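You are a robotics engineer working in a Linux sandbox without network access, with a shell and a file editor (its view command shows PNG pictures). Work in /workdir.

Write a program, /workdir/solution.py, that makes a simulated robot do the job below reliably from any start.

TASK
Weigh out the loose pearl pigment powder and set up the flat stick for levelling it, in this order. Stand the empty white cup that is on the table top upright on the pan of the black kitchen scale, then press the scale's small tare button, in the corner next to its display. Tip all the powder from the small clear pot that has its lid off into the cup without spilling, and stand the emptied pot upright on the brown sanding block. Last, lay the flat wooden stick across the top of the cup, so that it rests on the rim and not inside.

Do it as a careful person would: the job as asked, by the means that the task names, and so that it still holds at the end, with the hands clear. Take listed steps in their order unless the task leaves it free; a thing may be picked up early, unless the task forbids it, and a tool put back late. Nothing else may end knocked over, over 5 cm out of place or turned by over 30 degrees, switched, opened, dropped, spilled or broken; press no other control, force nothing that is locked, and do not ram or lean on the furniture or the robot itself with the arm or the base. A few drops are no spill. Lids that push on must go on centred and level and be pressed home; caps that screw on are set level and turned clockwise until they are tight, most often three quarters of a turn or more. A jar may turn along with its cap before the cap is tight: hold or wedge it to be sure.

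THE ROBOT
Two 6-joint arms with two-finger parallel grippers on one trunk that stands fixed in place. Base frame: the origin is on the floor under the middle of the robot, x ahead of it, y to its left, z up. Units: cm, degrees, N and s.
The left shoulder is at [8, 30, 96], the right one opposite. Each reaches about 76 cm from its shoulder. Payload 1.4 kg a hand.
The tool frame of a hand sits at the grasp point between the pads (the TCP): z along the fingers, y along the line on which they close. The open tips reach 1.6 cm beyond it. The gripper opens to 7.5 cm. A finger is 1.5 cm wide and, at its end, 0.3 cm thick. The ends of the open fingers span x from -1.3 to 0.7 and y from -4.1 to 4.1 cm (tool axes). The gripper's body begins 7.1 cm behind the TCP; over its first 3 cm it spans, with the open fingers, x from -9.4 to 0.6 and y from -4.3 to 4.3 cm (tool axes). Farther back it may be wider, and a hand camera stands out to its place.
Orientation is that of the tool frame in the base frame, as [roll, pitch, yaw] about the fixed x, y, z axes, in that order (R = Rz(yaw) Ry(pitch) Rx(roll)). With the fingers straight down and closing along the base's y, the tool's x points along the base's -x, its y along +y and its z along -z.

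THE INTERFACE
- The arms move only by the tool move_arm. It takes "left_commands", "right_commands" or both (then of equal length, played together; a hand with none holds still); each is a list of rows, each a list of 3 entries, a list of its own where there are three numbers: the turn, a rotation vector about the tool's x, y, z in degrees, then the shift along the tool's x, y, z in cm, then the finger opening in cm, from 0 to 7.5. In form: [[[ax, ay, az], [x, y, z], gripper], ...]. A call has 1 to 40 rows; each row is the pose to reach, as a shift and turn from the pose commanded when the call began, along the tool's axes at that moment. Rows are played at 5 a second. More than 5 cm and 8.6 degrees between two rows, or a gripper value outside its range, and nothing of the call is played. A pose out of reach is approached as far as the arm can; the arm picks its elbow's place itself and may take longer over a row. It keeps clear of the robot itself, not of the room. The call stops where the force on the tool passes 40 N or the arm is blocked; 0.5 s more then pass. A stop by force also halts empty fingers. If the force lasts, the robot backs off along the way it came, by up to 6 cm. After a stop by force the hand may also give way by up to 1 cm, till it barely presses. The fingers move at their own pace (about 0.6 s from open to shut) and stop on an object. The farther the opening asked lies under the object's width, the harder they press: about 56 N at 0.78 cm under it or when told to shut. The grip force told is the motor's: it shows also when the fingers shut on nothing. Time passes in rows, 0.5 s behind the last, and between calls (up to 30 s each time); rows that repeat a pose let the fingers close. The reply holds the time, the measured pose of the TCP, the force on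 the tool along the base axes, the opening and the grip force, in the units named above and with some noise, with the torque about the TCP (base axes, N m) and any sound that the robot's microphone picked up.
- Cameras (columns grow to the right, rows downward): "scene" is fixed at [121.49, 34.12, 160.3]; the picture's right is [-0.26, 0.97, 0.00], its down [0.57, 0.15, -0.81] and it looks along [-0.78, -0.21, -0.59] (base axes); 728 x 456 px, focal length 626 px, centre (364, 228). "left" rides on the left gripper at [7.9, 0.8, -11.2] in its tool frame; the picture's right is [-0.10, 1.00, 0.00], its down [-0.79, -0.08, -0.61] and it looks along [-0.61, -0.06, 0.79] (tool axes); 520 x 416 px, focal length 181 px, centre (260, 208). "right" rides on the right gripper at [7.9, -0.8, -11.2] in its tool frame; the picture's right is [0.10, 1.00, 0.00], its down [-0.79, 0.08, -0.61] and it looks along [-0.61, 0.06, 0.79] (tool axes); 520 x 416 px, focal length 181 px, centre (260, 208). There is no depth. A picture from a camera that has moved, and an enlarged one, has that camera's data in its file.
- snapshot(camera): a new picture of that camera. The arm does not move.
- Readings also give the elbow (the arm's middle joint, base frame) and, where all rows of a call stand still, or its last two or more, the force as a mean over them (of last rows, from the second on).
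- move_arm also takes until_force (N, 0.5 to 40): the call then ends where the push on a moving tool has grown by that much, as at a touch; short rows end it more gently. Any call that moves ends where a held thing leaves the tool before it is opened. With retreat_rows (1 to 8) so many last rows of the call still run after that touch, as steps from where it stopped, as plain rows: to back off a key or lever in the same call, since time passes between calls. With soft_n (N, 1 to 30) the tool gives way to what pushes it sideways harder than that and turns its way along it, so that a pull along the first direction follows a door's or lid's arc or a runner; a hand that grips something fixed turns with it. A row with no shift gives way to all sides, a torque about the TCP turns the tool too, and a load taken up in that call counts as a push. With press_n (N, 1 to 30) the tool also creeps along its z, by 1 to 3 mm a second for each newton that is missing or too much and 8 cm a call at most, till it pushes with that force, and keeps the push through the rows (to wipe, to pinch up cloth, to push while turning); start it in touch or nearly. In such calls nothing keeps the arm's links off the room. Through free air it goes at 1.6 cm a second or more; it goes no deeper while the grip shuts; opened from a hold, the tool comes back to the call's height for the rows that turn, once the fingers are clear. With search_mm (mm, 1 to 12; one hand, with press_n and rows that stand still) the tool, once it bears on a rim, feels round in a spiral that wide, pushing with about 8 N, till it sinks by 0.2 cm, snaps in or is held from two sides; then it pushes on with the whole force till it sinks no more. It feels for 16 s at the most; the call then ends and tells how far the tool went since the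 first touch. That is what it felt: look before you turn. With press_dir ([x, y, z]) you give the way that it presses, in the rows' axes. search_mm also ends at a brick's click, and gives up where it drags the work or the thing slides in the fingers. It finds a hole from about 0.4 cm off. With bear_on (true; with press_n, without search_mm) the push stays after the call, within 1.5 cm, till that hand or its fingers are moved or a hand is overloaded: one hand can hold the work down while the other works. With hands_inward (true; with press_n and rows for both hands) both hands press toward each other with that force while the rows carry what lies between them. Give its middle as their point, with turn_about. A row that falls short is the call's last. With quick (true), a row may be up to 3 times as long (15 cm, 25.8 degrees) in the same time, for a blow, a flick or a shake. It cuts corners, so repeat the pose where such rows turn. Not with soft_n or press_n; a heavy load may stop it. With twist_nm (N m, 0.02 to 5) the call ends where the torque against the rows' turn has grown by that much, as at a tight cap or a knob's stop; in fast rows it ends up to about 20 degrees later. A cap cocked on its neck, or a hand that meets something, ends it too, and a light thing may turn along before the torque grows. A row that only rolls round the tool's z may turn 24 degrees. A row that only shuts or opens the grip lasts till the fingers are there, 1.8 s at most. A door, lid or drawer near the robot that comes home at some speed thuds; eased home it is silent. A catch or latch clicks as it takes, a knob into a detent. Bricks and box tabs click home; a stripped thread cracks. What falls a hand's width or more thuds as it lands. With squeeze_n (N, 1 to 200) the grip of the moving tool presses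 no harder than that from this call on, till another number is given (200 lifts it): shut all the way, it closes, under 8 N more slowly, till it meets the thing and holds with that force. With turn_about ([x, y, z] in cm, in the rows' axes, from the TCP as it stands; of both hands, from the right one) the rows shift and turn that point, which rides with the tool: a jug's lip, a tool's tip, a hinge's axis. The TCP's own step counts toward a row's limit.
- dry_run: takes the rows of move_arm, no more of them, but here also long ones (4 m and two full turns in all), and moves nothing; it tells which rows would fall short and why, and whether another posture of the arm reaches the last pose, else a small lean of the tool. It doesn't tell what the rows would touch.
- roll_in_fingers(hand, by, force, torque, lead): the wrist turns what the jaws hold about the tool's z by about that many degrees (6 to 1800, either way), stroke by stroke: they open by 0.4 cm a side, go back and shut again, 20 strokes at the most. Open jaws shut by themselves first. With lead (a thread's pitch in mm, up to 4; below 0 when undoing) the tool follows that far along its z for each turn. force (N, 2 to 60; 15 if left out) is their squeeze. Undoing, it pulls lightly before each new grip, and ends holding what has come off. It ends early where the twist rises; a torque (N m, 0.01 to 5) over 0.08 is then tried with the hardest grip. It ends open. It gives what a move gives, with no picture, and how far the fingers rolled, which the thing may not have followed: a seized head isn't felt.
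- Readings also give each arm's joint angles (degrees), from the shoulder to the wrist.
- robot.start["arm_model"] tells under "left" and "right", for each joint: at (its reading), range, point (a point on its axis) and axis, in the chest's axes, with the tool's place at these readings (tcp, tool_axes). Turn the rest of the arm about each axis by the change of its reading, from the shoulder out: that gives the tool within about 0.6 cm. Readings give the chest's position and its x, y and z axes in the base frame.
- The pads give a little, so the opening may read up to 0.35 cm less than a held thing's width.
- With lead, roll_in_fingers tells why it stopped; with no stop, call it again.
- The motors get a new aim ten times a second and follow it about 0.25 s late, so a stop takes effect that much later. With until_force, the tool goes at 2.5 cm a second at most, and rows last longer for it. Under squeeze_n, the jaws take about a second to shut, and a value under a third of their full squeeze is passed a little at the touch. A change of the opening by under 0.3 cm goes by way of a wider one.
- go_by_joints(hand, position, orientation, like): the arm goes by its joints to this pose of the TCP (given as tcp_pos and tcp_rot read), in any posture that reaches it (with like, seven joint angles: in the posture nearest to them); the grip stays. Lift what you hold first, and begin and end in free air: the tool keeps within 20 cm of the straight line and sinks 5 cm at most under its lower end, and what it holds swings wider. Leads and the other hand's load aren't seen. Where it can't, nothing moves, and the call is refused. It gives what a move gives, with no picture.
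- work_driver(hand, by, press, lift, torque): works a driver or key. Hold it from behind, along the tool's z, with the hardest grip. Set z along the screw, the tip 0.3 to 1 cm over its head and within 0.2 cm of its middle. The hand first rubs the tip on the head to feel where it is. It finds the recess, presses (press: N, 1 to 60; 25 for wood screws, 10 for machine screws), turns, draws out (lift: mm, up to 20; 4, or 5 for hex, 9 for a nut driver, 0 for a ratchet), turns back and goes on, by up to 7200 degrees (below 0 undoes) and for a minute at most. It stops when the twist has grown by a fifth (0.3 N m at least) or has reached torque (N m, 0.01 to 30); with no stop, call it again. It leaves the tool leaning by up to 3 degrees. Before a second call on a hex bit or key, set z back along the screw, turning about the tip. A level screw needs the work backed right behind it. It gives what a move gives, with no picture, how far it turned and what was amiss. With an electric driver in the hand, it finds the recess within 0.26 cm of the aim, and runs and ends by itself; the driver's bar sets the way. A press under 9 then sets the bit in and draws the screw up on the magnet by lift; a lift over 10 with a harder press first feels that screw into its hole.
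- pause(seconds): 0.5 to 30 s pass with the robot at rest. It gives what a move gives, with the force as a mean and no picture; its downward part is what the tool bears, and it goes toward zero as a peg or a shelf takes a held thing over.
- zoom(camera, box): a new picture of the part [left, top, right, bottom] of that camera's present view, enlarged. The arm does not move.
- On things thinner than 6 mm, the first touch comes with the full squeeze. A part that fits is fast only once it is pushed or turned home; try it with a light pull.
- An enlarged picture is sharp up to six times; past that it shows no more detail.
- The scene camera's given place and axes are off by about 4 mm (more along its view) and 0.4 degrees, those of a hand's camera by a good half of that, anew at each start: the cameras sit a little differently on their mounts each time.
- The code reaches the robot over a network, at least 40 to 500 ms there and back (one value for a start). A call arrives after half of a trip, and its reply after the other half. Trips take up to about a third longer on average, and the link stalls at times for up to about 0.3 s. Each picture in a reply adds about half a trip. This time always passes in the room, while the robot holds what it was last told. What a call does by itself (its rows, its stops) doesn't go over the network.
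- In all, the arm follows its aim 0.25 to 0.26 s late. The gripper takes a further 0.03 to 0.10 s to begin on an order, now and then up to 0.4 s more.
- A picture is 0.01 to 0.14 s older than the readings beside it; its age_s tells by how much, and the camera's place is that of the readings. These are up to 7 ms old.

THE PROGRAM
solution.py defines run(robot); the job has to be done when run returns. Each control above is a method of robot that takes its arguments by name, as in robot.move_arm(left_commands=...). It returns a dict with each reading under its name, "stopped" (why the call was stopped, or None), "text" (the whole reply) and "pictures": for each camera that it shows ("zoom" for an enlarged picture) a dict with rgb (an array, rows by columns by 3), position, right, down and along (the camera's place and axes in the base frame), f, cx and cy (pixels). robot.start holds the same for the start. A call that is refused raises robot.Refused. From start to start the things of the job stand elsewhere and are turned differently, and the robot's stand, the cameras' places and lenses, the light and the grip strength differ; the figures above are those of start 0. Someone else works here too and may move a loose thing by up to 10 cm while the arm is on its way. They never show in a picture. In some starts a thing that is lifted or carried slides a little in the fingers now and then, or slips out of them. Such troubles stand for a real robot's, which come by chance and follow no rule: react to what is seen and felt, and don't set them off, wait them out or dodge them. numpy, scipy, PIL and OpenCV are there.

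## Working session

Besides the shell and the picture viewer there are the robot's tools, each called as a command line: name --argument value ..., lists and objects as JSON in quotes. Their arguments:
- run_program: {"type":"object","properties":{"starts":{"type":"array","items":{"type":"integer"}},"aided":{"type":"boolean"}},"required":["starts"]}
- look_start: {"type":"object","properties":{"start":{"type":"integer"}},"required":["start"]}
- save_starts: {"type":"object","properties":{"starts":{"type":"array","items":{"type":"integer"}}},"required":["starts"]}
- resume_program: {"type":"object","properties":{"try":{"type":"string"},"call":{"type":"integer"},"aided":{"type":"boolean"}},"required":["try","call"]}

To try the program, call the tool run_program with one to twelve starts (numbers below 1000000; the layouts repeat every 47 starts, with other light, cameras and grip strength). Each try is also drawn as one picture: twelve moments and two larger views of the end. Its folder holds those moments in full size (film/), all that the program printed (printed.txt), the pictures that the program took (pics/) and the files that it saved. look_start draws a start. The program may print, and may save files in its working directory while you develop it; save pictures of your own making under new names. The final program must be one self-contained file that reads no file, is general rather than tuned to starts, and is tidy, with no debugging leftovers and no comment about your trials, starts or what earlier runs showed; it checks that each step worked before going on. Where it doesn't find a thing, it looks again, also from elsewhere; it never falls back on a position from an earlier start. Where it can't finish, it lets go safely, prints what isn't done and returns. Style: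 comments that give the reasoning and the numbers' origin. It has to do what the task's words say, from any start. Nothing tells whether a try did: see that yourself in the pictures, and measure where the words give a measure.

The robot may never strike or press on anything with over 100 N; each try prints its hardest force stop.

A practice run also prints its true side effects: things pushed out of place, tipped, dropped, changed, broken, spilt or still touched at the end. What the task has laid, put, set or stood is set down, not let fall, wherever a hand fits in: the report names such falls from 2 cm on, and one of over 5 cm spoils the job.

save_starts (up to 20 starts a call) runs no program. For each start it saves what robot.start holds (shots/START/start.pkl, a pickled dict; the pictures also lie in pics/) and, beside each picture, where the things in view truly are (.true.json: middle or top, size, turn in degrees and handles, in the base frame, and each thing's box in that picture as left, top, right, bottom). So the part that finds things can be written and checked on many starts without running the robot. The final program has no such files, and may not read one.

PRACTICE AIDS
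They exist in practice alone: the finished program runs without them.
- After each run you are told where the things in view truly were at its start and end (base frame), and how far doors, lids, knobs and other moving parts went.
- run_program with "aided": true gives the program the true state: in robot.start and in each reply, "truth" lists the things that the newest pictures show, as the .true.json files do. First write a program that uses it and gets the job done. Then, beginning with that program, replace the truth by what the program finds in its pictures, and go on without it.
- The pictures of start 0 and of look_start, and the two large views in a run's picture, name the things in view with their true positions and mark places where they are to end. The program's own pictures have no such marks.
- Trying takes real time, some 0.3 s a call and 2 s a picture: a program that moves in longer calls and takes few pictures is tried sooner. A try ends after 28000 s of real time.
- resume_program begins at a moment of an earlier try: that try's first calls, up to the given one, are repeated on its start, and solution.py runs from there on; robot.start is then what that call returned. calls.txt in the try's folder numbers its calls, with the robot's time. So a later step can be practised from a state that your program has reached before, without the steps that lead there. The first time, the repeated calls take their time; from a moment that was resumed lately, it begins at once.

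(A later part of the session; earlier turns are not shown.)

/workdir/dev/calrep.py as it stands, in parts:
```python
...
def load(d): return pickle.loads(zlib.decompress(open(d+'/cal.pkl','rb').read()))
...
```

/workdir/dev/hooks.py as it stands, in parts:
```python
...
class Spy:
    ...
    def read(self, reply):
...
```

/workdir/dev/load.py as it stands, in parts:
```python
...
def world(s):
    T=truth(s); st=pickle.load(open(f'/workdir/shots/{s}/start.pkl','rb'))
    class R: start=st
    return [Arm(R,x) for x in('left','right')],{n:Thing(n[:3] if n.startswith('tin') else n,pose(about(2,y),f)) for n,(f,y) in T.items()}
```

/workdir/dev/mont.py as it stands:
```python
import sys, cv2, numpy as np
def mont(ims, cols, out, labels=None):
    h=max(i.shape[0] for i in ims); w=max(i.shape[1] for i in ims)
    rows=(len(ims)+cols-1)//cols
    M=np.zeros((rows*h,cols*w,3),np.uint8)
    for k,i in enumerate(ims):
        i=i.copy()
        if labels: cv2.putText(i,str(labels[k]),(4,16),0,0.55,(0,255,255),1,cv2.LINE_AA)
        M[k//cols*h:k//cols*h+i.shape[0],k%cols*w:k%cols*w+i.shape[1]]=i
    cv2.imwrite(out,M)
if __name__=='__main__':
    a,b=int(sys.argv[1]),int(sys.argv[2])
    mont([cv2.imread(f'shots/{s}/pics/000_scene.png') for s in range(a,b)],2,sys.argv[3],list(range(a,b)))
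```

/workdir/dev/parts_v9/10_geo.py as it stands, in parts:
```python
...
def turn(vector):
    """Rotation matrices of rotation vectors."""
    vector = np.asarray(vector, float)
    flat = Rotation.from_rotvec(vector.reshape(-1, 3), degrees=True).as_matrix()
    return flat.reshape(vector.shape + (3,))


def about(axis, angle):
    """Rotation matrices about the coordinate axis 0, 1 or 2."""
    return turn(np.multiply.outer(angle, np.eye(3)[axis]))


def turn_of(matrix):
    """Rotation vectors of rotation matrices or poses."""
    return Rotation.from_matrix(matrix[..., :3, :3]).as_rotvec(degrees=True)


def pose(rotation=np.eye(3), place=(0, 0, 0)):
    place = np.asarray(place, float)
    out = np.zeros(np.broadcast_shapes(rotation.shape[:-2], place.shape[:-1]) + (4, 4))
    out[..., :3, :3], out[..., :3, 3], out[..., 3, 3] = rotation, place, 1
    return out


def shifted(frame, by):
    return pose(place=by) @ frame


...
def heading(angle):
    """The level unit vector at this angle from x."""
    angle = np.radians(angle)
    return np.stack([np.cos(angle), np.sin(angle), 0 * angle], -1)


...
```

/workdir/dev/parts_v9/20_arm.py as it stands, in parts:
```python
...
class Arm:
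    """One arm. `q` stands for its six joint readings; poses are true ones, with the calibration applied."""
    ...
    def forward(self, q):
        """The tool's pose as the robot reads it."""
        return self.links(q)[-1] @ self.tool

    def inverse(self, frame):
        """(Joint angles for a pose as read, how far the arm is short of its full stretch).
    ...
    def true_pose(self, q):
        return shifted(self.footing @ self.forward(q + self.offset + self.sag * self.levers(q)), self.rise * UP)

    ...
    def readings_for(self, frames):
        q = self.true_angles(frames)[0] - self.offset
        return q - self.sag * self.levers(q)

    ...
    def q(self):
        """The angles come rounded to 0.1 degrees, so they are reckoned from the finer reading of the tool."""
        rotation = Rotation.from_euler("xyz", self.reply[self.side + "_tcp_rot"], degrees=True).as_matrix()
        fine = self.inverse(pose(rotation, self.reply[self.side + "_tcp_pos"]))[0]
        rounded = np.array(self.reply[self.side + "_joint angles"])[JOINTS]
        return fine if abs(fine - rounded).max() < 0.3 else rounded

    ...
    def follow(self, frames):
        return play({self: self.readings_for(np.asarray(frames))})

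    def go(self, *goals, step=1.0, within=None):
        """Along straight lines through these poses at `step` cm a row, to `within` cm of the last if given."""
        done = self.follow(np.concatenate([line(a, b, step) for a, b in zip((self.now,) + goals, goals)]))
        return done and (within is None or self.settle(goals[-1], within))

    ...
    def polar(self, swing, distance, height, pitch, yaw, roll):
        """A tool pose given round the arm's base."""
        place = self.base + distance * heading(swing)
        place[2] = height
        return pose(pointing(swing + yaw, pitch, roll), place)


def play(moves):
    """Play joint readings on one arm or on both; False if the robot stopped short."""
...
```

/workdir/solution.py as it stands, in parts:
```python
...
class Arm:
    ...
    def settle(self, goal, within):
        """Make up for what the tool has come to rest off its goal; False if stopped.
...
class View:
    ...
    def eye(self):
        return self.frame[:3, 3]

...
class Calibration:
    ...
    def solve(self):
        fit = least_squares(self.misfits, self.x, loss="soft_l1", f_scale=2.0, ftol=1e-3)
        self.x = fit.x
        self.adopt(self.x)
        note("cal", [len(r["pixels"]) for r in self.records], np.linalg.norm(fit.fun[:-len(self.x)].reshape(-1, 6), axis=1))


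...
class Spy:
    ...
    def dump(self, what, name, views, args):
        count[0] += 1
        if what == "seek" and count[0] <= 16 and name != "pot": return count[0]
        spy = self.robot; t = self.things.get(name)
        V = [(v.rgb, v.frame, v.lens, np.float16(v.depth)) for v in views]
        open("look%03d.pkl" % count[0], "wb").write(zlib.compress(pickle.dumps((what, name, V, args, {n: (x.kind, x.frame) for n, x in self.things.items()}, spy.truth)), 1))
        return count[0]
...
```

View /workdir/runs/060_start48/film.png

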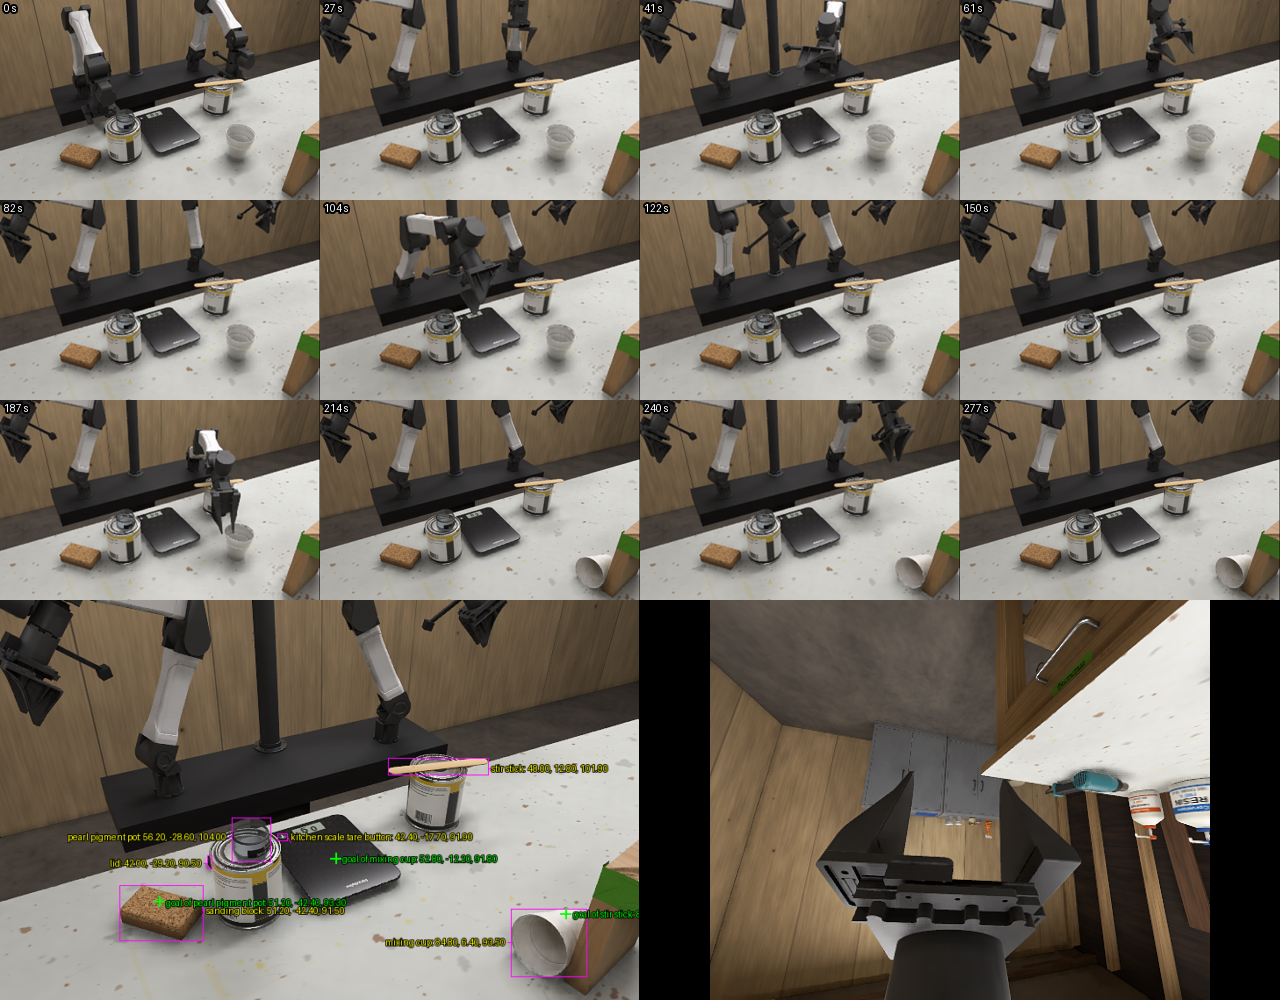

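```bash
cd /workdir && cat > dev/t64.py <<'EOF'
__name__='x'
exec(open('/workdir/dev/load.py').read())
run,side,a,b=sys.argv[1],sys.argv[2],int(sys.argv[3]),int(sys.argv[4])
s=int(run.split('start')[1]); arms,_=world(s%47); arm=arms[side=='right']
f=open(f'/workdir/runs/{run}/rows.pkl','rb'); cmd=None
while True:
    try: n,name,k,r=pickle.load(f)
    except EOFError: break
    if side+'_tcp_pos' not in r: continue
    if cmd is None: cmd=arm.forward(arm.q)
    arm.reply=r
    rows=k.get(side+'_commands')
    if rows: cmd=cmd@pose(turn(rows[-1][0]),rows[-1][1])
    if a<=n<=b: print(n,name[:4],len(rows or []),'t',r['clock'],'tcp',np.array(r[side+'_tcp_pos']),'q',arm.q[:4],'dcmd', np.array(rows[-1][1])@cmd[:3,:3].T if rows else '', 'cmd-q',(arm.inverse(cmd)[0]-arm.q)[:4])
EOF
python3 dev/t64.py 060_start48 left 49 66; echo; python3 dev/t64.py 059_start89 left 50 80; echo;  python3 dev/t64.py 059_start70 left 76 88
```

```text
49 move 40 t 167.3 tcp [ 63.11   2.43 127.78] q [30.96 33.54 46.85 -0.66] dcmd [-42.57 -56.18 -21.14] cmd-q [-0.16  0.53 -1.21  0.97]
50 move 13 t 170.9 tcp [ 68.36  -1.25 106.05] q [26.92 53.9  37.27 15.3 ] dcmd [ -4.23   3.14 -22.96] cmd-q [ 0.09  1.11 -0.97  0.98]
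53 move 5 t 175.4 tcp [ 69.4   -1.3  100.69] q [26.63 58.14 39.13 12.11] dcmd [ 1.1  -0.23 -4.17] cmd-q [ 0.22  0.49 -0.85 -0.53]
54 move 2 t 176.8 tcp [ 70.35  -1.82 101.82] q [26.61 60.25 35.41 10.35] dcmd [ 0.77 -0.51  0.75] cmd-q [ 0.3   0.22  0.25 -0.92]
55 move 2 t 178.2 tcp [70.19 -1.81 99.41] q [26.65 60.41 39.01  8.46] dcmd [-0.36  0.13 -1.52] cmd-q [ 0.39 -0.27 -0.85  0.7 ]
56 move 2 t 179.6 tcp [ 70.05  -1.66 101.  ] q [26.68 59.81 36.83 10.88] dcmd [-0.1   0.18  2.56] cmd-q [ 0.34 -0.56 -1.44  0.31]
57 move 1 t 180.8 tcp [ 70.25  -1.69 101.23] q [26.6  59.74 37.28  9.54] dcmd [ 0.12 -0.14 -0.58] cmd-q [ 0.39 -0.31 -0.72  0.11]
60 move 2 t 184.6 tcp [ 69.82  -1.91 100.43] q [26.89 58.79 40.24  8.31] dcmd [-0.6  -0.41 -0.09] cmd-q [ 0.67 -0.7  -1.3   0.73]
61 move 1 t 185.9 tcp [ 69.76  -1.9  101.15] q [26.99 58.45 39.52  9.03] dcmd [0.12 0.1  0.76] cmd-q [ 0.55 -0.02 -2.61  1.26]
62 move 1 t 187.2 tcp [ 69.97  -1.87 102.02] q [26.88 58.64 38.04  9.32] dcmd [ 0.21  0.07 -0.89] cmd-q [ 0.47  0.75 -1.41  0.88]
63 move 8 t 190.9 tcp [ 69.95  -1.9  101.98] q [26.91 58.61 38.18  9.22] dcmd [0. 0. 0.] cmd-q [ 0.43  0.78 -1.56  0.98]
64 move 6 t 193.3 tcp [ 69.95  -1.91 101.97] q [26.92 58.63 38.17  9.22] dcmd [0. 0. 0.] cmd-q [ 0.43  0.77 -1.55  0.98]
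65 move 9 t 196.3 tcp [ 68.45  -0.93 104.26] q [26.7 54.5 38.7 15.2] dcmd [-1.65  1.29  4.62] cmd-q [ 0.24 -1.51 -0.76  0.21]

50 move 40 t 142.2 tcp [ 61.77  39.47 129.2 ] q [-15.82  19.02  58.04  10.94] dcmd [-12.74 -42.35  31.42] cmd-q [ 0.53 -0.02  0.3  -0.41]
51 move 33 t 149.4 tcp [ 74.06  13.58 102.01] q [13.24 55.51 41.12 12.79] dcmd [ -4.56 -15.44 -36.13] cmd-q [ 0.16  0.43  0.27 -0.43]
54 move 7 t 152.4 tcp [75.81 13.22 98.97] q [13.29 63.1  33.59 12.75] dcmd [ 1.88 -0.31 -3.15] cmd-q [ 0.01  0.25  1.33 -1.83]
55 move 4 t 153.8 tcp [76.44 13.11 97.47] q [13.27 65.23 33.37 10.27] dcmd [ 0.58 -0.03 -1.78] cmd-q [-0.15  0.6   0.85 -1.2 ]
56 move 1 t 154.5 tcp [76.55 13.19 97.42] q [13.1 65.2 33.7  9.7] dcmd [-0.15  0.14 -0.45] cmd-q [-0.16  0.78  0.45  0.22]
57 move 1 t 155.3 tcp [76.45 13.08 97.41] q [13.29 65.03 34.05  9.61] dcmd [-0.19 -0.18 -0.27] cmd-q [ 0.03  1.29 -0.67  1.64]
58 move 1 t 156.1 tcp [76.41 13.16 97.19] q [13.2 66.1 31.6 12.1] dcmd [-0.08  0.14 -0.27] cmd-q [-0.05  0.79  0.59  0.59]
61 move 3 t 158.3 tcp [76.27 13.53 97.75] q [12.8  63.24 36.96  8.25] dcmd [-0.14  0.55  1.05] cmd-q [-0.25  0.95 -0.99  2.29]
62 move 2 t 159.3 tcp [76.39 13.43 97.33] q [12.88 65.44 32.7  11.4 ] dcmd [-0.04 -0.1  -1.21] cmd-q [-0.13  0.97  0.25  1.66]
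63 move 8 t 163.0 tcp [76.35 13.24 96.95] q [12.9  66.42 31.07 12.74] dcmd [0. 0. 0.] cmd-q [-0.16 -0.01  1.88  0.31]
64 move 7 t 164.9 tcp [75.02 13.73 97.99] q [12.8 60.5 39.  12.1] dcmd [-1.34  0.29  3.26] cmd-q [-0.05 -0.96  0.23  1.02]
67 move 9 t 168.2 tcp [ 75.17  13.44 100.57] q [13.1 62.3 30.4 17.9] dcmd [ 0.35 -0.63  1.47] cmd-q [ 0.2  -0.09  1.09 -0.6 ]
70 move 7 t 171.3 tcp [75.12 13.33 99.6 ] q [13.19 59.55 39.01 10.89] dcmd [ 0.08 -0.18 -1.66] cmd-q [ 0.09  0.41  1.59 -1.55]
71 move 2 t 172.4 tcp [75.29 13.42 96.9 ] q [13.05 61.22 40.68  9.07] dcmd [ 0.12  0.17 -2.89] cmd-q [ 0.04  1.27 -0.03 -0.37]
72 move 1 t 173.2 tcp [75.28 13.28 96.97] q [13.2 61.6 39.5 10.2] dcmd [-0.04 -0.36  2.26] cmd-q [ 0.15  0.09 -1.18  0.1 ]
73 move 1 t 174.1 tcp [75.39 13.23 98.29] q [13.15 61.28 38.13 10.67] dcmd [-0.04  0.11  2.05] cmd-q [ 0.06 -1.14  0.13 -0.7 ]
74 move 4 t 175.4 tcp [75.25 13.23 97.71] q [13.21 59.89 42.54  7.13] dcmd [-0.17  0.11 -1.93] cmd-q [ 0.03 -0.35  0.68 -0.84]
75 move 1 t 176.2 tcp [75.3  13.29 97.39] q [13.11 60.02 43.01  6.52] dcmd [ 0.14  0.21 -1.6 ] cmd-q [-0.07  1.35 -0.84  0.35]
76 move 1 t 177.0 tcp [75.4  13.27 96.88] q [13.12 61.14 41.46  7.66] dcmd [ 0.01 -0.04 -0.49] cmd-q [-0.04  1.04 -0.27  0.07]
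77 move 6 t 179.0 tcp [75.41 13.28 96.89] q [13.17 61.12 41.51  7.58] dcmd [0. 0. 0.] cmd-q [-0.09  1.06 -0.33  0.15]
78 move 9 t 181.4 tcp [73.69 13.65 99.76] q [13.16 55.16 45.23 11.05] dcmd [-2.03  0.23  5.06] cmd-q [ 0.16 -1.11 -0.04  0.63]
79 move 12 t 186.7 tcp [ 70.53   7.58 102.34] q [17.2 55.4 36.2 23.1] dcmd [-5.38 -5.18  1.54] cmd-q [ 0.3  -1.11 -0.18  0.1 ]

77 move 13 t 191.0 tcp [ 75.72  13.57 103.61] q [10.48 61.6  29.57 14.25] dcmd [ 1.85  0.64 -1.07] cmd-q [-0.25 -0.05  1.84 -1.44]
80 move 8 t 194.7 tcp [76.6  12.84 99.29] q [10.85 65.   32.38  8.66] dcmd [ 1.02 -1.15 -4.26] cmd-q [ 0.25  1.47 -1.05 -0.46]
81 move 5 t 196.3 tcp [77.54 12.53 98.47] q [11.1 69.4 26.6  8.8] dcmd [ 0.57 -0.3  -1.8 ] cmd-q [ 0.34  1.9  -1.36  1.33]
82 move 1 t 197.1 tcp [77.7  12.46 98.24] q [11.22 70.41 25.29  8.91] dcmd [-0.43  0.02 -1.21] cmd-q [0.28 0.57 1.64 1.89]
83 move 2 t 198.3 tcp [76.8  12.52 97.11] q [11.2  68.2  29.48 10.2 ] dcmd [-0.49 -0.02  0.61] cmd-q [ 0.21  1.14 -1.27  1.75]
84 move 2 t 199.3 tcp [77.33 12.33 97.2 ] q [11.3  71.33 23.88 11.67] dcmd [0.74 0.04 0.21] cmd-q [-0.    0.22  1.23 -0.88]
87 move 9 t 203.0 tcp [75.84 13.42 99.88] q [10.5 63.4 32.  13.1] dcmd [-1.61  1.36  4.91] cmd-q [-0.19 -0.91 -0.56  0.85]
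```

```bash
cd /workdir && cat > dev/probe_settle.py <<'EOF'

import pickle
def nearer(arm, goal, damping, w=0.1):
    q, now = arm.q, arm.now
    def change(f): return np.c_[f[:, :3, 3] - now[:3, 3], w * turn_of(f @ np.linalg.inv(now))]
    J = change(arm.true_pose(q + np.eye(6)))
    return q + np.linalg.solve(J @ J.T + np.diag(np.square(damping)), J @ change(goal[None])[0])
def correct(arm, goal, v):
    if v == 0: return arm.follow([goal])
    d = {1: [.05, .2, .2, .05, .03, .03], 2: [.05, 1.5, 1.5, .05, .03, .03], 3: [.05, .2, 1.0, .05, .03, .03], 4: [.05, .2, .2, .05, .03, .03]}[v]
    q = nearer(arm, goal, np.array(d))
    n = 1 if v == 4 else 5
    return play({arm: np.linspace(arm.q, q, n + 1)[1:]})
def run(robot):
    arm = Arm(robot, "left"); out = []
    arm.go(shifted(arm.now, (0, 0, max(0, 112 - arm.now[2, 3]))), step=2.5)
    arm.go(arm.polar(0, 45, 122, 40, 0, 0), step=2.5)
    rnd = np.random.default_rng(1)
    for trial, elbow in enumerate([30, 36, 33, 42, 34, 90]):
        swing = rnd.uniform(-25, 5); jitter = rnd.normal(0, 0.22, 3)
        D = np.arange(40, 80, 0.05); G = np.array([arm.polar(swing, d, 110, 58, 0, 0) for d in D])
        goal = G[np.argmin(abs(arm.readings_for(G)[:, 2] - elbow))]
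        back = np.r_[-0.4 * heading(swing)[:2], 1]
        for v in range(5):
            arm.go(shifted(goal, 4.5 * back), shifted(goal, 3 * back), shifted(goal, 1.5 * back), step=1.5)
            arm.go(goal, step=0.5)
            E = []
            for g, within in ((goal, 0.2), (shifted(goal, jitter), 0.35)):
                e = [(arm.now - g)[:3, 3] @ about(2, swing)]
                for k in range(3):
                    if np.linalg.norm(e[-1]) <= within: break
                    correct(arm, g, v); e.append((arm.now - g)[:3, 3] @ about(2, swing))
                arm.reply = robot.pause(seconds=1.0)
                e.append((arm.now - g)[:3, 3] @ about(2, swing)); E.append((np.array(e), np.linalg.norm(turn_of(np.linalg.inv(g) @ arm.now))))
            out.append((elbow, v, E))
    pickle.dump(out, open("settle.pkl", "wb"))
EOF
cat dev/parts/10_geo.py dev/note.py dev/parts/20_arm.py dev/probe_settle.py > solution.py
```

```text
(no output)
```

run_program --starts '[48,89,70,88]' --aided true

```text
start 48: the program ran to its end; ended at 497 s after 189 calls; force stops 0; side effects: none; picture: runs/061_start48/film.png
truly, at the start (base frame, cm): mixing cup middle [72.7, 1.8, 94.7], turned -8.0 degrees; kitchen scale pan top [52.8, -12.2, 91.8], turned -90.0 degrees; kitchen scale tare button middle [42.4, -17.7, 91.9], slid to -0.0 (shut 0.0, open 0.2); pearl pigment pot middle [56.2, -28.6, 104.0], turned 143.0 degrees; sanding block middle [51.2, -42.4, 91.5], turned -138.0 degrees; stir stick middle [48.0, 12.8, 101.9], turned -105.0 degrees; lid middle [42.0, -29.2, 90.5], turned -90.0 degrees; gloss paint tin middle [55.0, -29.2, 95.9], turned -90.0 degrees; gloss paint tin middle [48.0, 12.8, 95.9], turned -90.0 degrees; kitchen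 scale middle [51.0, -12.2, 90.9], turned -90.0 degrees; glove drawer middle [56.4, -10.5, 76.5], slid to 0.0 (shut 0.0, open 38.0); clamp drawer middle [56.5, 50.2, 76.5], slid to 0.0 (shut 0.0, open 38.0); mixing drawer middle [56.5, -61.8, 76.5], slid to 0.0 (shut 0.0, open 38.0)
truly, at the end (base frame, cm): mixing cup middle [72.7, 1.8, 94.7], turned -8.0 degrees; kitchen scale pan top [52.8, -12.2, 91.8], turned -90.0 degrees; kitchen scale tare button middle [42.4, -17.7, 91.9], slid to -0.0 (shut 0.0, open 0.2); pearl pigment pot middle [56.2, -28.6, 104.0], turned 143.0 degrees; sanding block middle [51.2, -42.4, 91.5], turned -138.0 degrees; stir stick middle [48.0, 12.8, 101.9], turned -105.0 degrees; lid middle [42.0, -29.2, 90.5], turned -90.0 degrees; gloss paint tin middle [48.0, 12.8, 95.9], turned -90.0 degrees; gloss paint tin middle [55.0, -29.2, 95.9], turned -90.0 degrees; kitchen scale middle [51.0, -12.2, 90.9], turned -90.0 degrees; glove drawer middle [56.4, -10.5, 76.5], slid to 0.0 (shut 0.0, open 38.0); clamp drawer middle [56.5, 50.2, 76.5], slid to 0.0 (shut 0.0, open 38.0); mixing drawer middle [56.5, -61.8, 76.5], slid to 0.0 (shut 0.0, open 38.0)
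truly, parts that move: kitchen scale tare button slides from 0 (shut) to 2 (open) mm: -0 at the start, -0 to -0 on the way, -0 at the end; glove drawer slides from 0 (shut) to 380 (open) mm: 0 at the start, 0 to 0 on the way, 0 at the end; clamp drawer slides from 0 (shut) to 380 (open) mm: 0 at the start, 0 to 0 on the way, 0 at the end; mixing drawer slides from 0 (shut) to 380 (open) mm: 0 at the start, 0 to 0 on the way, 0 at the end

start 89: the program ran to its end; ended at 456 s after 215 calls; force stops 1, the hardest at 40 N; side effects: none; picture: runs/061_start89/film.png
truly, at the start (base frame, cm): mixing cup middle [74.6, 9.6, 94.7], turned -27.0 degrees; kitchen scale pan top [57.8, 2.8, 91.8], turned -90.0 degrees; kitchen scale tare button middle [47.4, -2.7, 91.9], slid to -0.0 (shut 0.0, open 0.2); pearl pigment pot middle [59.0, -15.9, 104.0], turned -86.0 degrees; sanding block middle [49.1, -30.4, 91.5], turned 131.0 degrees; stir stick middle [53.0, 27.8, 101.9], turned -105.0 degrees; lid middle [47.0, -14.2, 90.5], turned -90.0 degrees; gloss paint tin middle [53.0, 27.8, 95.9], turned -90.0 degrees; mixing drawer middle [61.5, -36.8, 76.5], slid to 0.0 (shut 0.0, open 38.0); gloss paint tin middle [60.0, -14.2, 95.9], turned -90.0 degrees; glove drawer middle [61.4, 14.5, 76.5], slid to 0.0 (shut 0.0, open 38.0); kitchen scale middle [56.0, 2.8, 90.9], turned -90.0 degrees
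truly, at the end (base frame, cm): mixing cup middle [74.6, 9.6, 94.7], turned -27.0 degrees; kitchen scale pan top [57.8, 2.8, 91.8], turned -90.0 degrees; kitchen scale tare button middle [47.4, -2.7, 91.9], slid to -0.0 (shut 0.0, open 0.2); pearl pigment pot middle [59.0, -15.9, 104.0], turned -86.0 degrees; sanding block middle [49.1, -30.4, 91.5], turned 131.0 degrees; stir stick middle [49.4, 29.9, 101.9], turned -122.0 degrees; gloss paint tin middle [49.7, 30.3, 95.9], turned -109.0 degrees; lid middle [47.0, -14.2, 90.5], turned -90.0 degrees; kitchen scale middle [56.0, 2.8, 90.9], turned -90.0 degrees; mixing drawer middle [61.5, -36.8, 76.5], slid to 0.0 (shut 0.0, open 38.0); gloss paint tin middle [60.0, -14.2, 95.9], turned -90.0 degrees; glove drawer middle [61.4, 14.5, 76.5], slid to 0.0 (shut 0.0, open 38.0)
truly, parts that move: kitchen scale tare button slides from 0 (shut) to 2 (open) mm: -0 at the start, -0 to -0 on the way, -0 at the end; mixing drawer slides from 0 (shut) to 380 (open) mm: 0 at the start, 0 to 0 on the way, 0 at the end; glove drawer slides from 0 (shut) to 380 (open) mm: 0 at the start, 0 to 0 on the way, 0 at the end

start 70: the program ran to its end; ended at 463 s after 215 calls; force stops 0; side effects: none; picture: runs/061_start70/film.png
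truly, at the start (base frame, cm): mixing cup middle [77.0, 16.9, 94.7], turned -96.0 degrees; kitchen scale pan top [57.8, 4.7, 91.8], turned -90.0 degrees; kitchen scale tare button middle [47.4, -0.8, 91.9], slid to -0.0 (shut 0.0, open 0.2); pearl pigment pot middle [61.5, -12.0, 104.0], turned -97.0 degrees; sanding block middle [62.1, -26.9, 91.5], turned 110.0 degrees; stir stick middle [53.0, 29.7, 101.9], turned -105.0 degrees; gloss paint tin middle [53.0, 29.7, 95.9], turned -90.0 degrees; lid middle [47.0, -12.3, 90.5], turned -90.0 degrees; gloss paint tin middle [60.0, -12.3, 95.9], turned -90.0 degrees; kitchen scale middle [56.0, 4.7, 90.9], turned -90.0 degrees; mixing drawer middle [61.5, -46.8, 76.5], slid to 0.0 (shut 0.0, open 38.0); glove drawer middle [61.4, 4.5, 76.5], slid to 0.0 (shut 0.0, open 38.0)
truly, at the end (base frame, cm): mixing cup middle [77.0, 16.9, 94.7], turned -96.0 degrees; kitchen scale pan top [57.8, 4.7, 91.8], turned -90.0 degrees; kitchen scale tare button middle [47.4, -0.8, 91.9], slid to -0.0 (shut 0.0, open 0.2); pearl pigment pot middle [61.5, -12.0, 104.0], turned -97.0 degrees; sanding block middle [62.1, -26.9, 91.5], turned 110.0 degrees; stir stick middle [53.0, 29.7, 101.9], turned -105.0 degrees; gloss paint tin middle [53.0, 29.7, 95.9], turned -90.0 degrees; lid middle [47.0, -12.3, 90.5], turned -90.0 degrees; kitchen scale middle [56.0, 4.7, 90.9], turned -90.0 degrees; gloss paint tin middle [60.0, -12.3, 95.9], turned -90.0 degrees; mixing drawer middle [61.5, -46.8, 76.5], slid to 0.0 (shut 0.0, open 38.0); glove drawer middle [61.4, 4.5, 76.5], slid to 0.0 (shut 0.0, open 38.0)
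truly, parts that move: kitchen scale tare button slides from 0 (shut) to 2 (open) mm: -0 at the start, -0 to -0 on the way, -0 at the end; mixing drawer slides from 0 (shut) to 380 (open) mm: 0 at the start, 0 to 0 on the way, 0 at the end; glove drawer slides from 0 (shut) to 380 (open) mm: 0 at the start, 0 to 0 on the way, 0 at the end

start 88: the program ran to its end; ended at 433 s after 189 calls; force stops 0; side effects: none; picture: runs/061_start88/film.png
truly, at the start (base frame, cm): mixing cup middle [74.8, 4.6, 94.7], turned -25.0 degrees; kitchen scale pan top [57.8, -4.4, 91.8], turned -90.0 degrees; kitchen scale tare button middle [47.4, -9.9, 91.9], slid to -0.0 (shut 0.0, open 0.2); pearl pigment pot middle [61.1, -21.7, 104.0], turned 8.0 degrees; sanding block middle [49.3, -39.2, 91.5], turned 94.0 degrees; stir stick middle [53.0, 20.6, 101.9], turned -105.0 degrees; lid middle [47.0, -21.4, 90.5], turned -90.0 degrees; gloss paint tin middle [53.0, 20.6, 95.9], turned -90.0 degrees; gloss paint tin middle [60.0, -21.4, 95.9], turned -90.0 degrees; glove drawer middle [61.4, -15.5, 76.5], slid to 0.0 (shut 0.0, open 38.0); kitchen scale middle [56.0, -4.4, 90.9], turned -90.0 degrees; clamp drawer middle [61.5, 45.2, 76.5], slid to 0.0 (shut 0.0, open 38.0)
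truly, at the end (base frame, cm): mixing cup middle [74.8, 4.6, 94.7], turned -25.0 degrees; kitchen scale pan top [57.8, -4.4, 91.8], turned -90.0 degrees; kitchen scale tare button middle [47.4, -9.9, 91.9], slid to -0.0 (shut 0.0, open 0.2); pearl pigment pot middle [61.1, -21.7, 104.0], turned 8.0 degrees; sanding block middle [49.3, -39.2, 91.5], turned 94.0 degrees; stir stick middle [53.0, 20.6, 101.9], turned -105.0 degrees; gloss paint tin middle [53.0, 20.6, 95.9], turned -90.0 degrees; lid middle [47.0, -21.4, 90.5], turned -90.0 degrees; gloss paint tin middle [60.0, -21.4, 95.9], turned -90.0 degrees; glove drawer middle [61.4, -15.5, 76.5], slid to 0.0 (shut 0.0, open 38.0); kitchen scale middle [56.0, -4.4, 90.9], turned -90.0 degrees; clamp drawer middle [61.5, 45.2, 76.5], slid to 0.0 (shut 0.0, open 38.0)
truly, parts that move: kitchen scale tare button slides from 0 (shut) to 2 (open) mm: -0 at the start, -0 to -0 on the way, -0 at the end; glove drawer slides from 0 (shut) to 380 (open) mm: 0 at the start, 0 to 0 on the way, 0 at the end; clamp drawer slides from 0 (shut) to 380 (open) mm: 0 at the start, 0 to 0 on the way, 0 at the end
```

```bash
cd /workdir; cp dev/solution_clean_v9.py solution.py; cat > dev/t65.py <<'EOF'
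import pickle,glob,sys,numpy as np
np.set_printoptions(linewidth=220,precision=2,suppress=True)
R=[(d[-13:-11],)+o for d in sorted(glob.glob(f'/workdir/runs/{sys.argv[1]}_*/settle.pkl')) for o in pickle.load(open(d,'rb'))]
for far in (True,False):
  for v in sorted(set(r[2] for r in R)):
    S=[r for r in R if r[2]==v and (r[1]<60)==far]
    for ph in (0,1):
        E=[r[3][ph][0] for r in S]; fin=np.array([e[-1] for e in E]); first=np.array([e[0] for e in E])
        print('far' if far else 'mid','v',v,'phase',ph,'first mean',first.mean(0),'rms',np.sqrt((first**2).mean(0)),'final rms',np.sqrt((fin**2).mean(0)),'max',abs(fin).max(0),'lowest z %.2f'%min(e[:,2].min() for e in E),'n %.1f'%np.mean([len(e)-2 for e in E]),'drift %.2f'%max(np.linalg.norm(e[-1]-e[-2]) for e in E),'turn %.1f'%max(r[3][ph][1] for r in S))
if len(sys.argv)>2:
    for r in R:
        if r[2]==int(sys.argv[2]): print(r[0],r[1],[e[:,2] for e,_ in r[3]])
EOF
python3 dev/t65.py 061 1
```

```text
far v 0 phase 0 first mean [-0.03  0.03 -0.02] rms [0.16 0.1  0.66] final rms [2.53 0.74 4.21] max [11.3   3.29 18.75] lowest z -18.75 n 2.2 drift 5.20 turn 83.8
far v 0 phase 1 first mean [-0.63  0.23 -0.87] rms [2.57 0.73 4.14] final rms [0.09 0.12 0.39] max [0.22 0.29 1.28] lowest z -19.51 n 0.9 drift 1.01 turn 1.4
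far v 1 phase 0 first mean [-0.06  0.02  0.11] rms [0.14 0.07 0.62] final rms [0.07 0.05 0.28] max [0.16 0.1  0.96] lowest z -1.32 n 1.8 drift 0.08 turn 1.2
far v 1 phase 1 first mean [-0.07  0.05  0.02] rms [0.11 0.13 0.34] final rms [0.09 0.11 0.2 ] max [0.16 0.25 0.41] lowest z -0.58 n 0.4 drift 0.62 turn 1.2
far v 2 phase 0 first mean [-0.02 -0.02  0.21] rms [0.15 0.08 0.66] final rms [0.16 0.07 0.26] max [0.33 0.15 0.78] lowest z -1.11 n 1.7 drift 0.30 turn 1.5
far v 2 phase 1 first mean [-0.06  0.06 -0.08] rms [0.15 0.15 0.32] final rms [0.14 0.14 0.23] max [0.29 0.29 0.47] lowest z -0.90 n 0.6 drift 0.18 turn 0.8
far v 3 phase 0 first mean [-0.09  0.01  0.44] rms [0.15 0.08 0.75] final rms [0.09 0.08 0.33] max [0.15 0.17 1.02] lowest z -2.21 n 1.8 drift 0.15 turn 1.6
far v 3 phase 1 first mean [-0.07  0.03 -0.05] rms [0.14 0.13 0.42] final rms [0.13 0.1  0.29] max [0.31 0.27 1.04] lowest z -1.14 n 0.5 drift 0.21 turn 1.4
far v 4 phase 0 first mean [-0.05 -0.02  0.3 ] rms [0.15 0.07 0.74] final rms [0.09 0.08 0.37] max [0.28 0.15 1.08] lowest z -1.44 n 1.8 drift 0.14 turn 1.0
far v 4 phase 1 first mean [-0.07  0.08 -0.  ] rms [0.14 0.14 0.42] final rms [0.09 0.13 0.18] max [0.16 0.24 0.34] lowest z -0.78 n 0.4 drift 0.18 turn 0.8
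mid v 0 phase 0 first mean [ 0.08 -0.07 -0.35] rms [0.13 0.07 0.35] final rms [0.1  0.03 0.3 ] max [0.17 0.04 0.59] lowest z -0.43 n 2.5 drift 0.12 turn 0.6
mid v 0 phase 1 first mean [ 0.07 -0.27 -0.09] rms [0.12 0.27 0.28] final rms [0.08 0.14 0.24] max [0.09 0.24 0.31] lowest z -0.28 n 0.8 drift 0.13 turn 0.5
mid v 1 phase 0 first mean [ 0.09 -0.04 -0.41] rms [0.1  0.06 0.41] final rms [0.08 0.03 0.18] max [0.11 0.05 0.33] lowest z -0.43 n 2.2 drift 0.02 turn 0.6
mid v 1 phase 1 first mean [ 0.06 -0.28 -0.15] rms [0.1  0.28 0.22] final rms [0.05 0.16 0.17] max [0.07 0.25 0.21] lowest z -0.32 n 0.8 drift 0.10 turn 0.4
mid v 2 phase 0 first mean [ 0.12 -0.02 -0.32] rms [0.13 0.11 0.33] final rms [0.28 0.07 0.28] max [0.38 0.13 0.4 ] lowest z -0.43 n 3.0 drift 0.07 turn 0.6
mid v 2 phase 1 first mean [ 0.34 -0.24 -0.49] rms [0.35 0.25 0.5 ] final rms [0.21 0.02 0.18] max [0.26 0.04 0.26] lowest z -0.62 n 3.0 drift 0.08 turn 0.4
mid v 3 phase 0 first mean [ 0.04  0.02 -0.26] rms [0.09 0.06 0.3 ] final rms [0.05 0.07 0.14] max [0.08 0.12 0.18] lowest z -0.47 n 2.0 drift 0.02 turn 0.5
mid v 3 phase 1 first mean [ 0.06 -0.32 -0.2 ] rms [0.08 0.33 0.24] final rms [0.1  0.2  0.15] max [0.17 0.32 0.24] lowest z -0.40 n 0.8 drift 0.01 turn 0.6
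mid v 4 phase 0 first mean [ 0.1   0.02 -0.35] rms [0.16 0.11 0.37] final rms [0.07 0.05 0.2 ] max [0.08 0.07 0.34] lowest z -0.51 n 2.2 drift 0.04 turn 0.2
mid v 4 phase 1 first mean [ 0.09 -0.29 -0.14] rms [0.11 0.29 0.23] final rms [0.03 0.19 0.11] max [0.04 0.32 0.14] lowest z -0.39 n 1.0 drift 0.02 turn 0.4
48 30 [array([-1.32,  0.53,  0.01,  0.09,  0.1 ]), array([ 0.39, -0.16, -0.41])]
48 36 [array([ 0.27, -0.21,  0.36, -0.11, -0.14]), array([-0.26, -0.06, -0.05])]
48 33 [array([0.71, 0.14, 0.12]), array([-0.  , -0.01])]
48 42 [array([0.16, 0.15]), array([0.02, 0.02])]
48 34 [array([0.09, 0.07]), array([0.13, 0.13])]
48 90 [array([-0.43, -0.29, -0.1 , -0.1 ]), array([-0.32,  0.2 ,  0.21])]
70 30 [array([-0.97,  0.14, -0.15,  0.28,  0.28]), array([ 0.57, -0.36,  0.23, -0.39])]
70 36 [array([ 0.81,  0.36, -0.8 , -0.31, -0.31]), array([-0.44,  0.17,  0.18])]
70 33 [array([ 1.23, -0.06, -0.12]), array([-0.24, -0.25])]
70 42 [array([-0.85,  0.04, -0.45,  0.14,  0.17]), array([0.04, 0.05])]
70 34 [array([ 0.05, -0.02]), array([0.04, 0.04])]
70 90 [array([-0.4 , -0.38,  0.04,  0.06]), array([-0.16,  0.18,  0.2 ])]
88 30 [array([ 0.7 , -0.64,  0.84, -0.53, -0.53]), array([-0.24, -0.24])]
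88 36 [array([-0.11, -0.12]), array([-0.25, -0.25])]
88 33 [array([ 0.31, -0.03, -0.07]), array([-0.19, -0.16])]
88 42 [array([-0.08, -0.08]), array([-0.21, -0.21])]
88 34 [array([ 0.17, -0.29, -0.19,  1.03,  0.96]), array([1.02, 0.16, 0.13])]
88 90 [array([-0.41, -0.36, -0.03, -0.01]), array([-0.23,  0.04,  0.13])]
89 30 [array([0.46, 0.14, 0.07]), array([ 0.36, -0.58, -0.22, -0.25])]
89 36 [array([ 0.33, -0.37, -0.2 ,  0.04,  0.05]), array([-0.08, -0.09])]
89 33 [array([-0.48,  0.97, -0.71,  0.22,  0.2 ]), array([0.08, 0.08])]
89 42 [array([ 0.21, -0.15, -0.15]), array([-0.28, -0.28])]
89 34 [array([ 0.53, -0.58, -0.48, -0.01, -0.02]), array([0.04, 0.05])]
89 90 [array([-0.39, -0.36, -0.3 ,  0.31,  0.33]), array([0.11, 0.13])]
```

```bash
cd /workdir; python3 dev/t65.py 061 2 | tail -24; echo; python3 dev/t65.py 061 0 | tail -24
```

```text
48 30 [array([-0.38,  0.71, -0.55, -0.1 , -0.07]), array([0.22, 0.22])]
48 36 [array([-0.06, -0.12]), array([-0.25, -0.25])]
48 33 [array([0.9 , 0.72, 0.46, 0.16, 0.17]), array([0.05, 0.04])]
48 42 [array([ 0.37, -0.15,  0.32,  0.1 ,  0.09]), array([-0.04, -0.04])]
48 34 [array([0.17, 0.17]), array([0.23, 0.23])]
48 90 [array([-0.43, -0.43, -0.39, -0.3 , -0.28]), array([-0.5 , -0.45, -0.33, -0.21, -0.18])]
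70 30 [array([-1.11, -0.77, -0.27, -0.31, -0.31]), array([-0.03, -0.03])]
70 36 [array([-0.38, -0.52, -0.4 , -0.17, -0.17]), array([-0.3 , -0.46,  0.3 ,  0.38])]
70 33 [array([1.33, 0.22, 0.19, 0.24, 0.24]), array([0.12, 0.12])]
70 42 [array([-0.26, -0.28, -0.56, -0.51, -0.48]), array([-0.61, -0.26, -0.14, -0.17])]
70 34 [array([ 0.63,  0.67,  0.33,  0.23, -0.06]), array([-0., -0.])]
70 90 [array([-0.24, -0.23, -0.18, -0.24, -0.23]), array([-0.45, -0.4 , -0.16, -0.15, -0.18])]
88 30 [array([0.1 , 0.11]), array([ 0.4 , -0.45,  0.29, -0.49, -0.47])]
88 36 [array([0.09, 0.11]), array([-0.02, -0.01])]
88 33 [array([-0.02, -0.14]), array([-0.26, -0.25])]
88 42 [array([0.23, 0.02, 0.03]), array([-0.1, -0.1])]
88 34 [array([-0.05, -0.05]), array([0.01, 0.02])]
88 90 [array([-0.38, -0.35, -0.2 , -0.4 , -0.4 ]), array([-0.62, -0.43, -0.4 , -0.05, -0.04])]
89 30 [array([ 1.64, -0.24, -0.09, -0.02]), array([0.26, 0.2 , 0.38])]
89 36 [array([-0.37, -0.33, -0.31, -0.39, -0.39]), array([-0.52,  0.05, -0.02])]
89 33 [array([ 1.05, -0.96,  0.49, -0.64, -0.78]), array([-0.9 ,  0.08, -0.39,  0.37,  0.38])]
89 42 [array([0.12, 0.09]), array([-0.04, -0.14])]
89 34 [array([0.16, 0.19, 0.19]), array([0.24, 0.24])]
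89 90 [array([-0.23, -0.26, -0.29, -0.16, -0.16]), array([-0.38, -0.37, -0.43, -0.27, -0.26])]

48 30 [array([-0.2 ,  0.98, -0.02, -0.01]), array([ 0.28, -0.35, -0.37,  1.35,  1.28])]
48 36 [array([ 0.06, -0.  ]), array([-0.13, -0.12])]
48 33 [array([0.37, 0.12, 0.15]), array([0.03, 0.05])]
48 42 [array([ 0.22,  0.34,  0.37, -0.21, -0.21]), array([-0.34, -0.1 , -0.09])]
48 34 [array([ 0.21,  0.22,  0.48, -0.78, -0.78]), array([-0.72, -0.11, -0.13])]
48 90 [array([-0.29, -0.24, -0.22, -0.08, -0.06]), array([-0.28,  0.18,  0.19])]
70 30 [array([ 0.28, -0.93,  0.67, -0.3 , -0.32]), array([-0.03, -0.08, -0.13])]
70 36 [array([0.07, 0.08]), array([-0.05, -0.03])]
70 33 [array([-0.44, -0.13, -0.56,  1.13,  0.95]), array([ 0.83, -0.4 , -0.93,  0.45,  0.5 ])]
70 42 [array([-0.03, -0.04]), array([-0.17, -0.18])]
70 34 [array([ 0.68, -0.87, -0.4 ,  0.01, -0.02]), array([0.04, 0.08])]
70 90 [array([-0.4 , -0.37, -0.07, -0.02]), array([-0.24,  0.24,  0.31])]
88 30 [array([-0.76, -0.21,  0.24, -0.09, -0.22]), array([0.07, 0.07])]
88 36 [array([0.2 , 0.23, 0.2 , 0.41, 0.36]), array([0.23, 0.22])]
88 33 [array([0.27, 0.54, 0.08, 0.08]), array([-0.04,  0.01])]
88 42 [array([-0.36,  0.85, -0.72,  0.56,  0.58]), array([ 0.45,  0.39, -0.4 , -0.18, -0.16])]
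88 34 [array([-0.38,  0.93, -0.55, -0.37, -0.33]), array([-0.27, -0.41,  0.81, -0.01, -0.04])]
88 90 [array([-0.26, -0.43, -0.3 ,  0.49,  0.59]), array([0.37, 0.29, 0.24])]
89 30 [array([ -2.09,  -4.93, -12.25, -16.28, -18.75]), array([-18.46, -19.51,  -0.51,  -0.28,   0.72])]
89 36 [array([ 0.92, -1.43, -0.3 , -0.05, -0.04]), array([-0.17, -0.16])]
89 33 [array([ 0.66, -1.06, -0.8 ,  0.81,  0.74]), array([ 0.62, -0.2 , -0.59])]
89 42 [array([-0.78, -0.64, -0.25,  0.29,  0.3 ]), array([0.17, 0.18])]
89 34 [array([0.68, 0.14, 0.22]), array([0.27, 0.2 ])]
89 90 [array([-0.43, -0.34,  0.02,  0.01]), array([-0.21, -0.19])]
```

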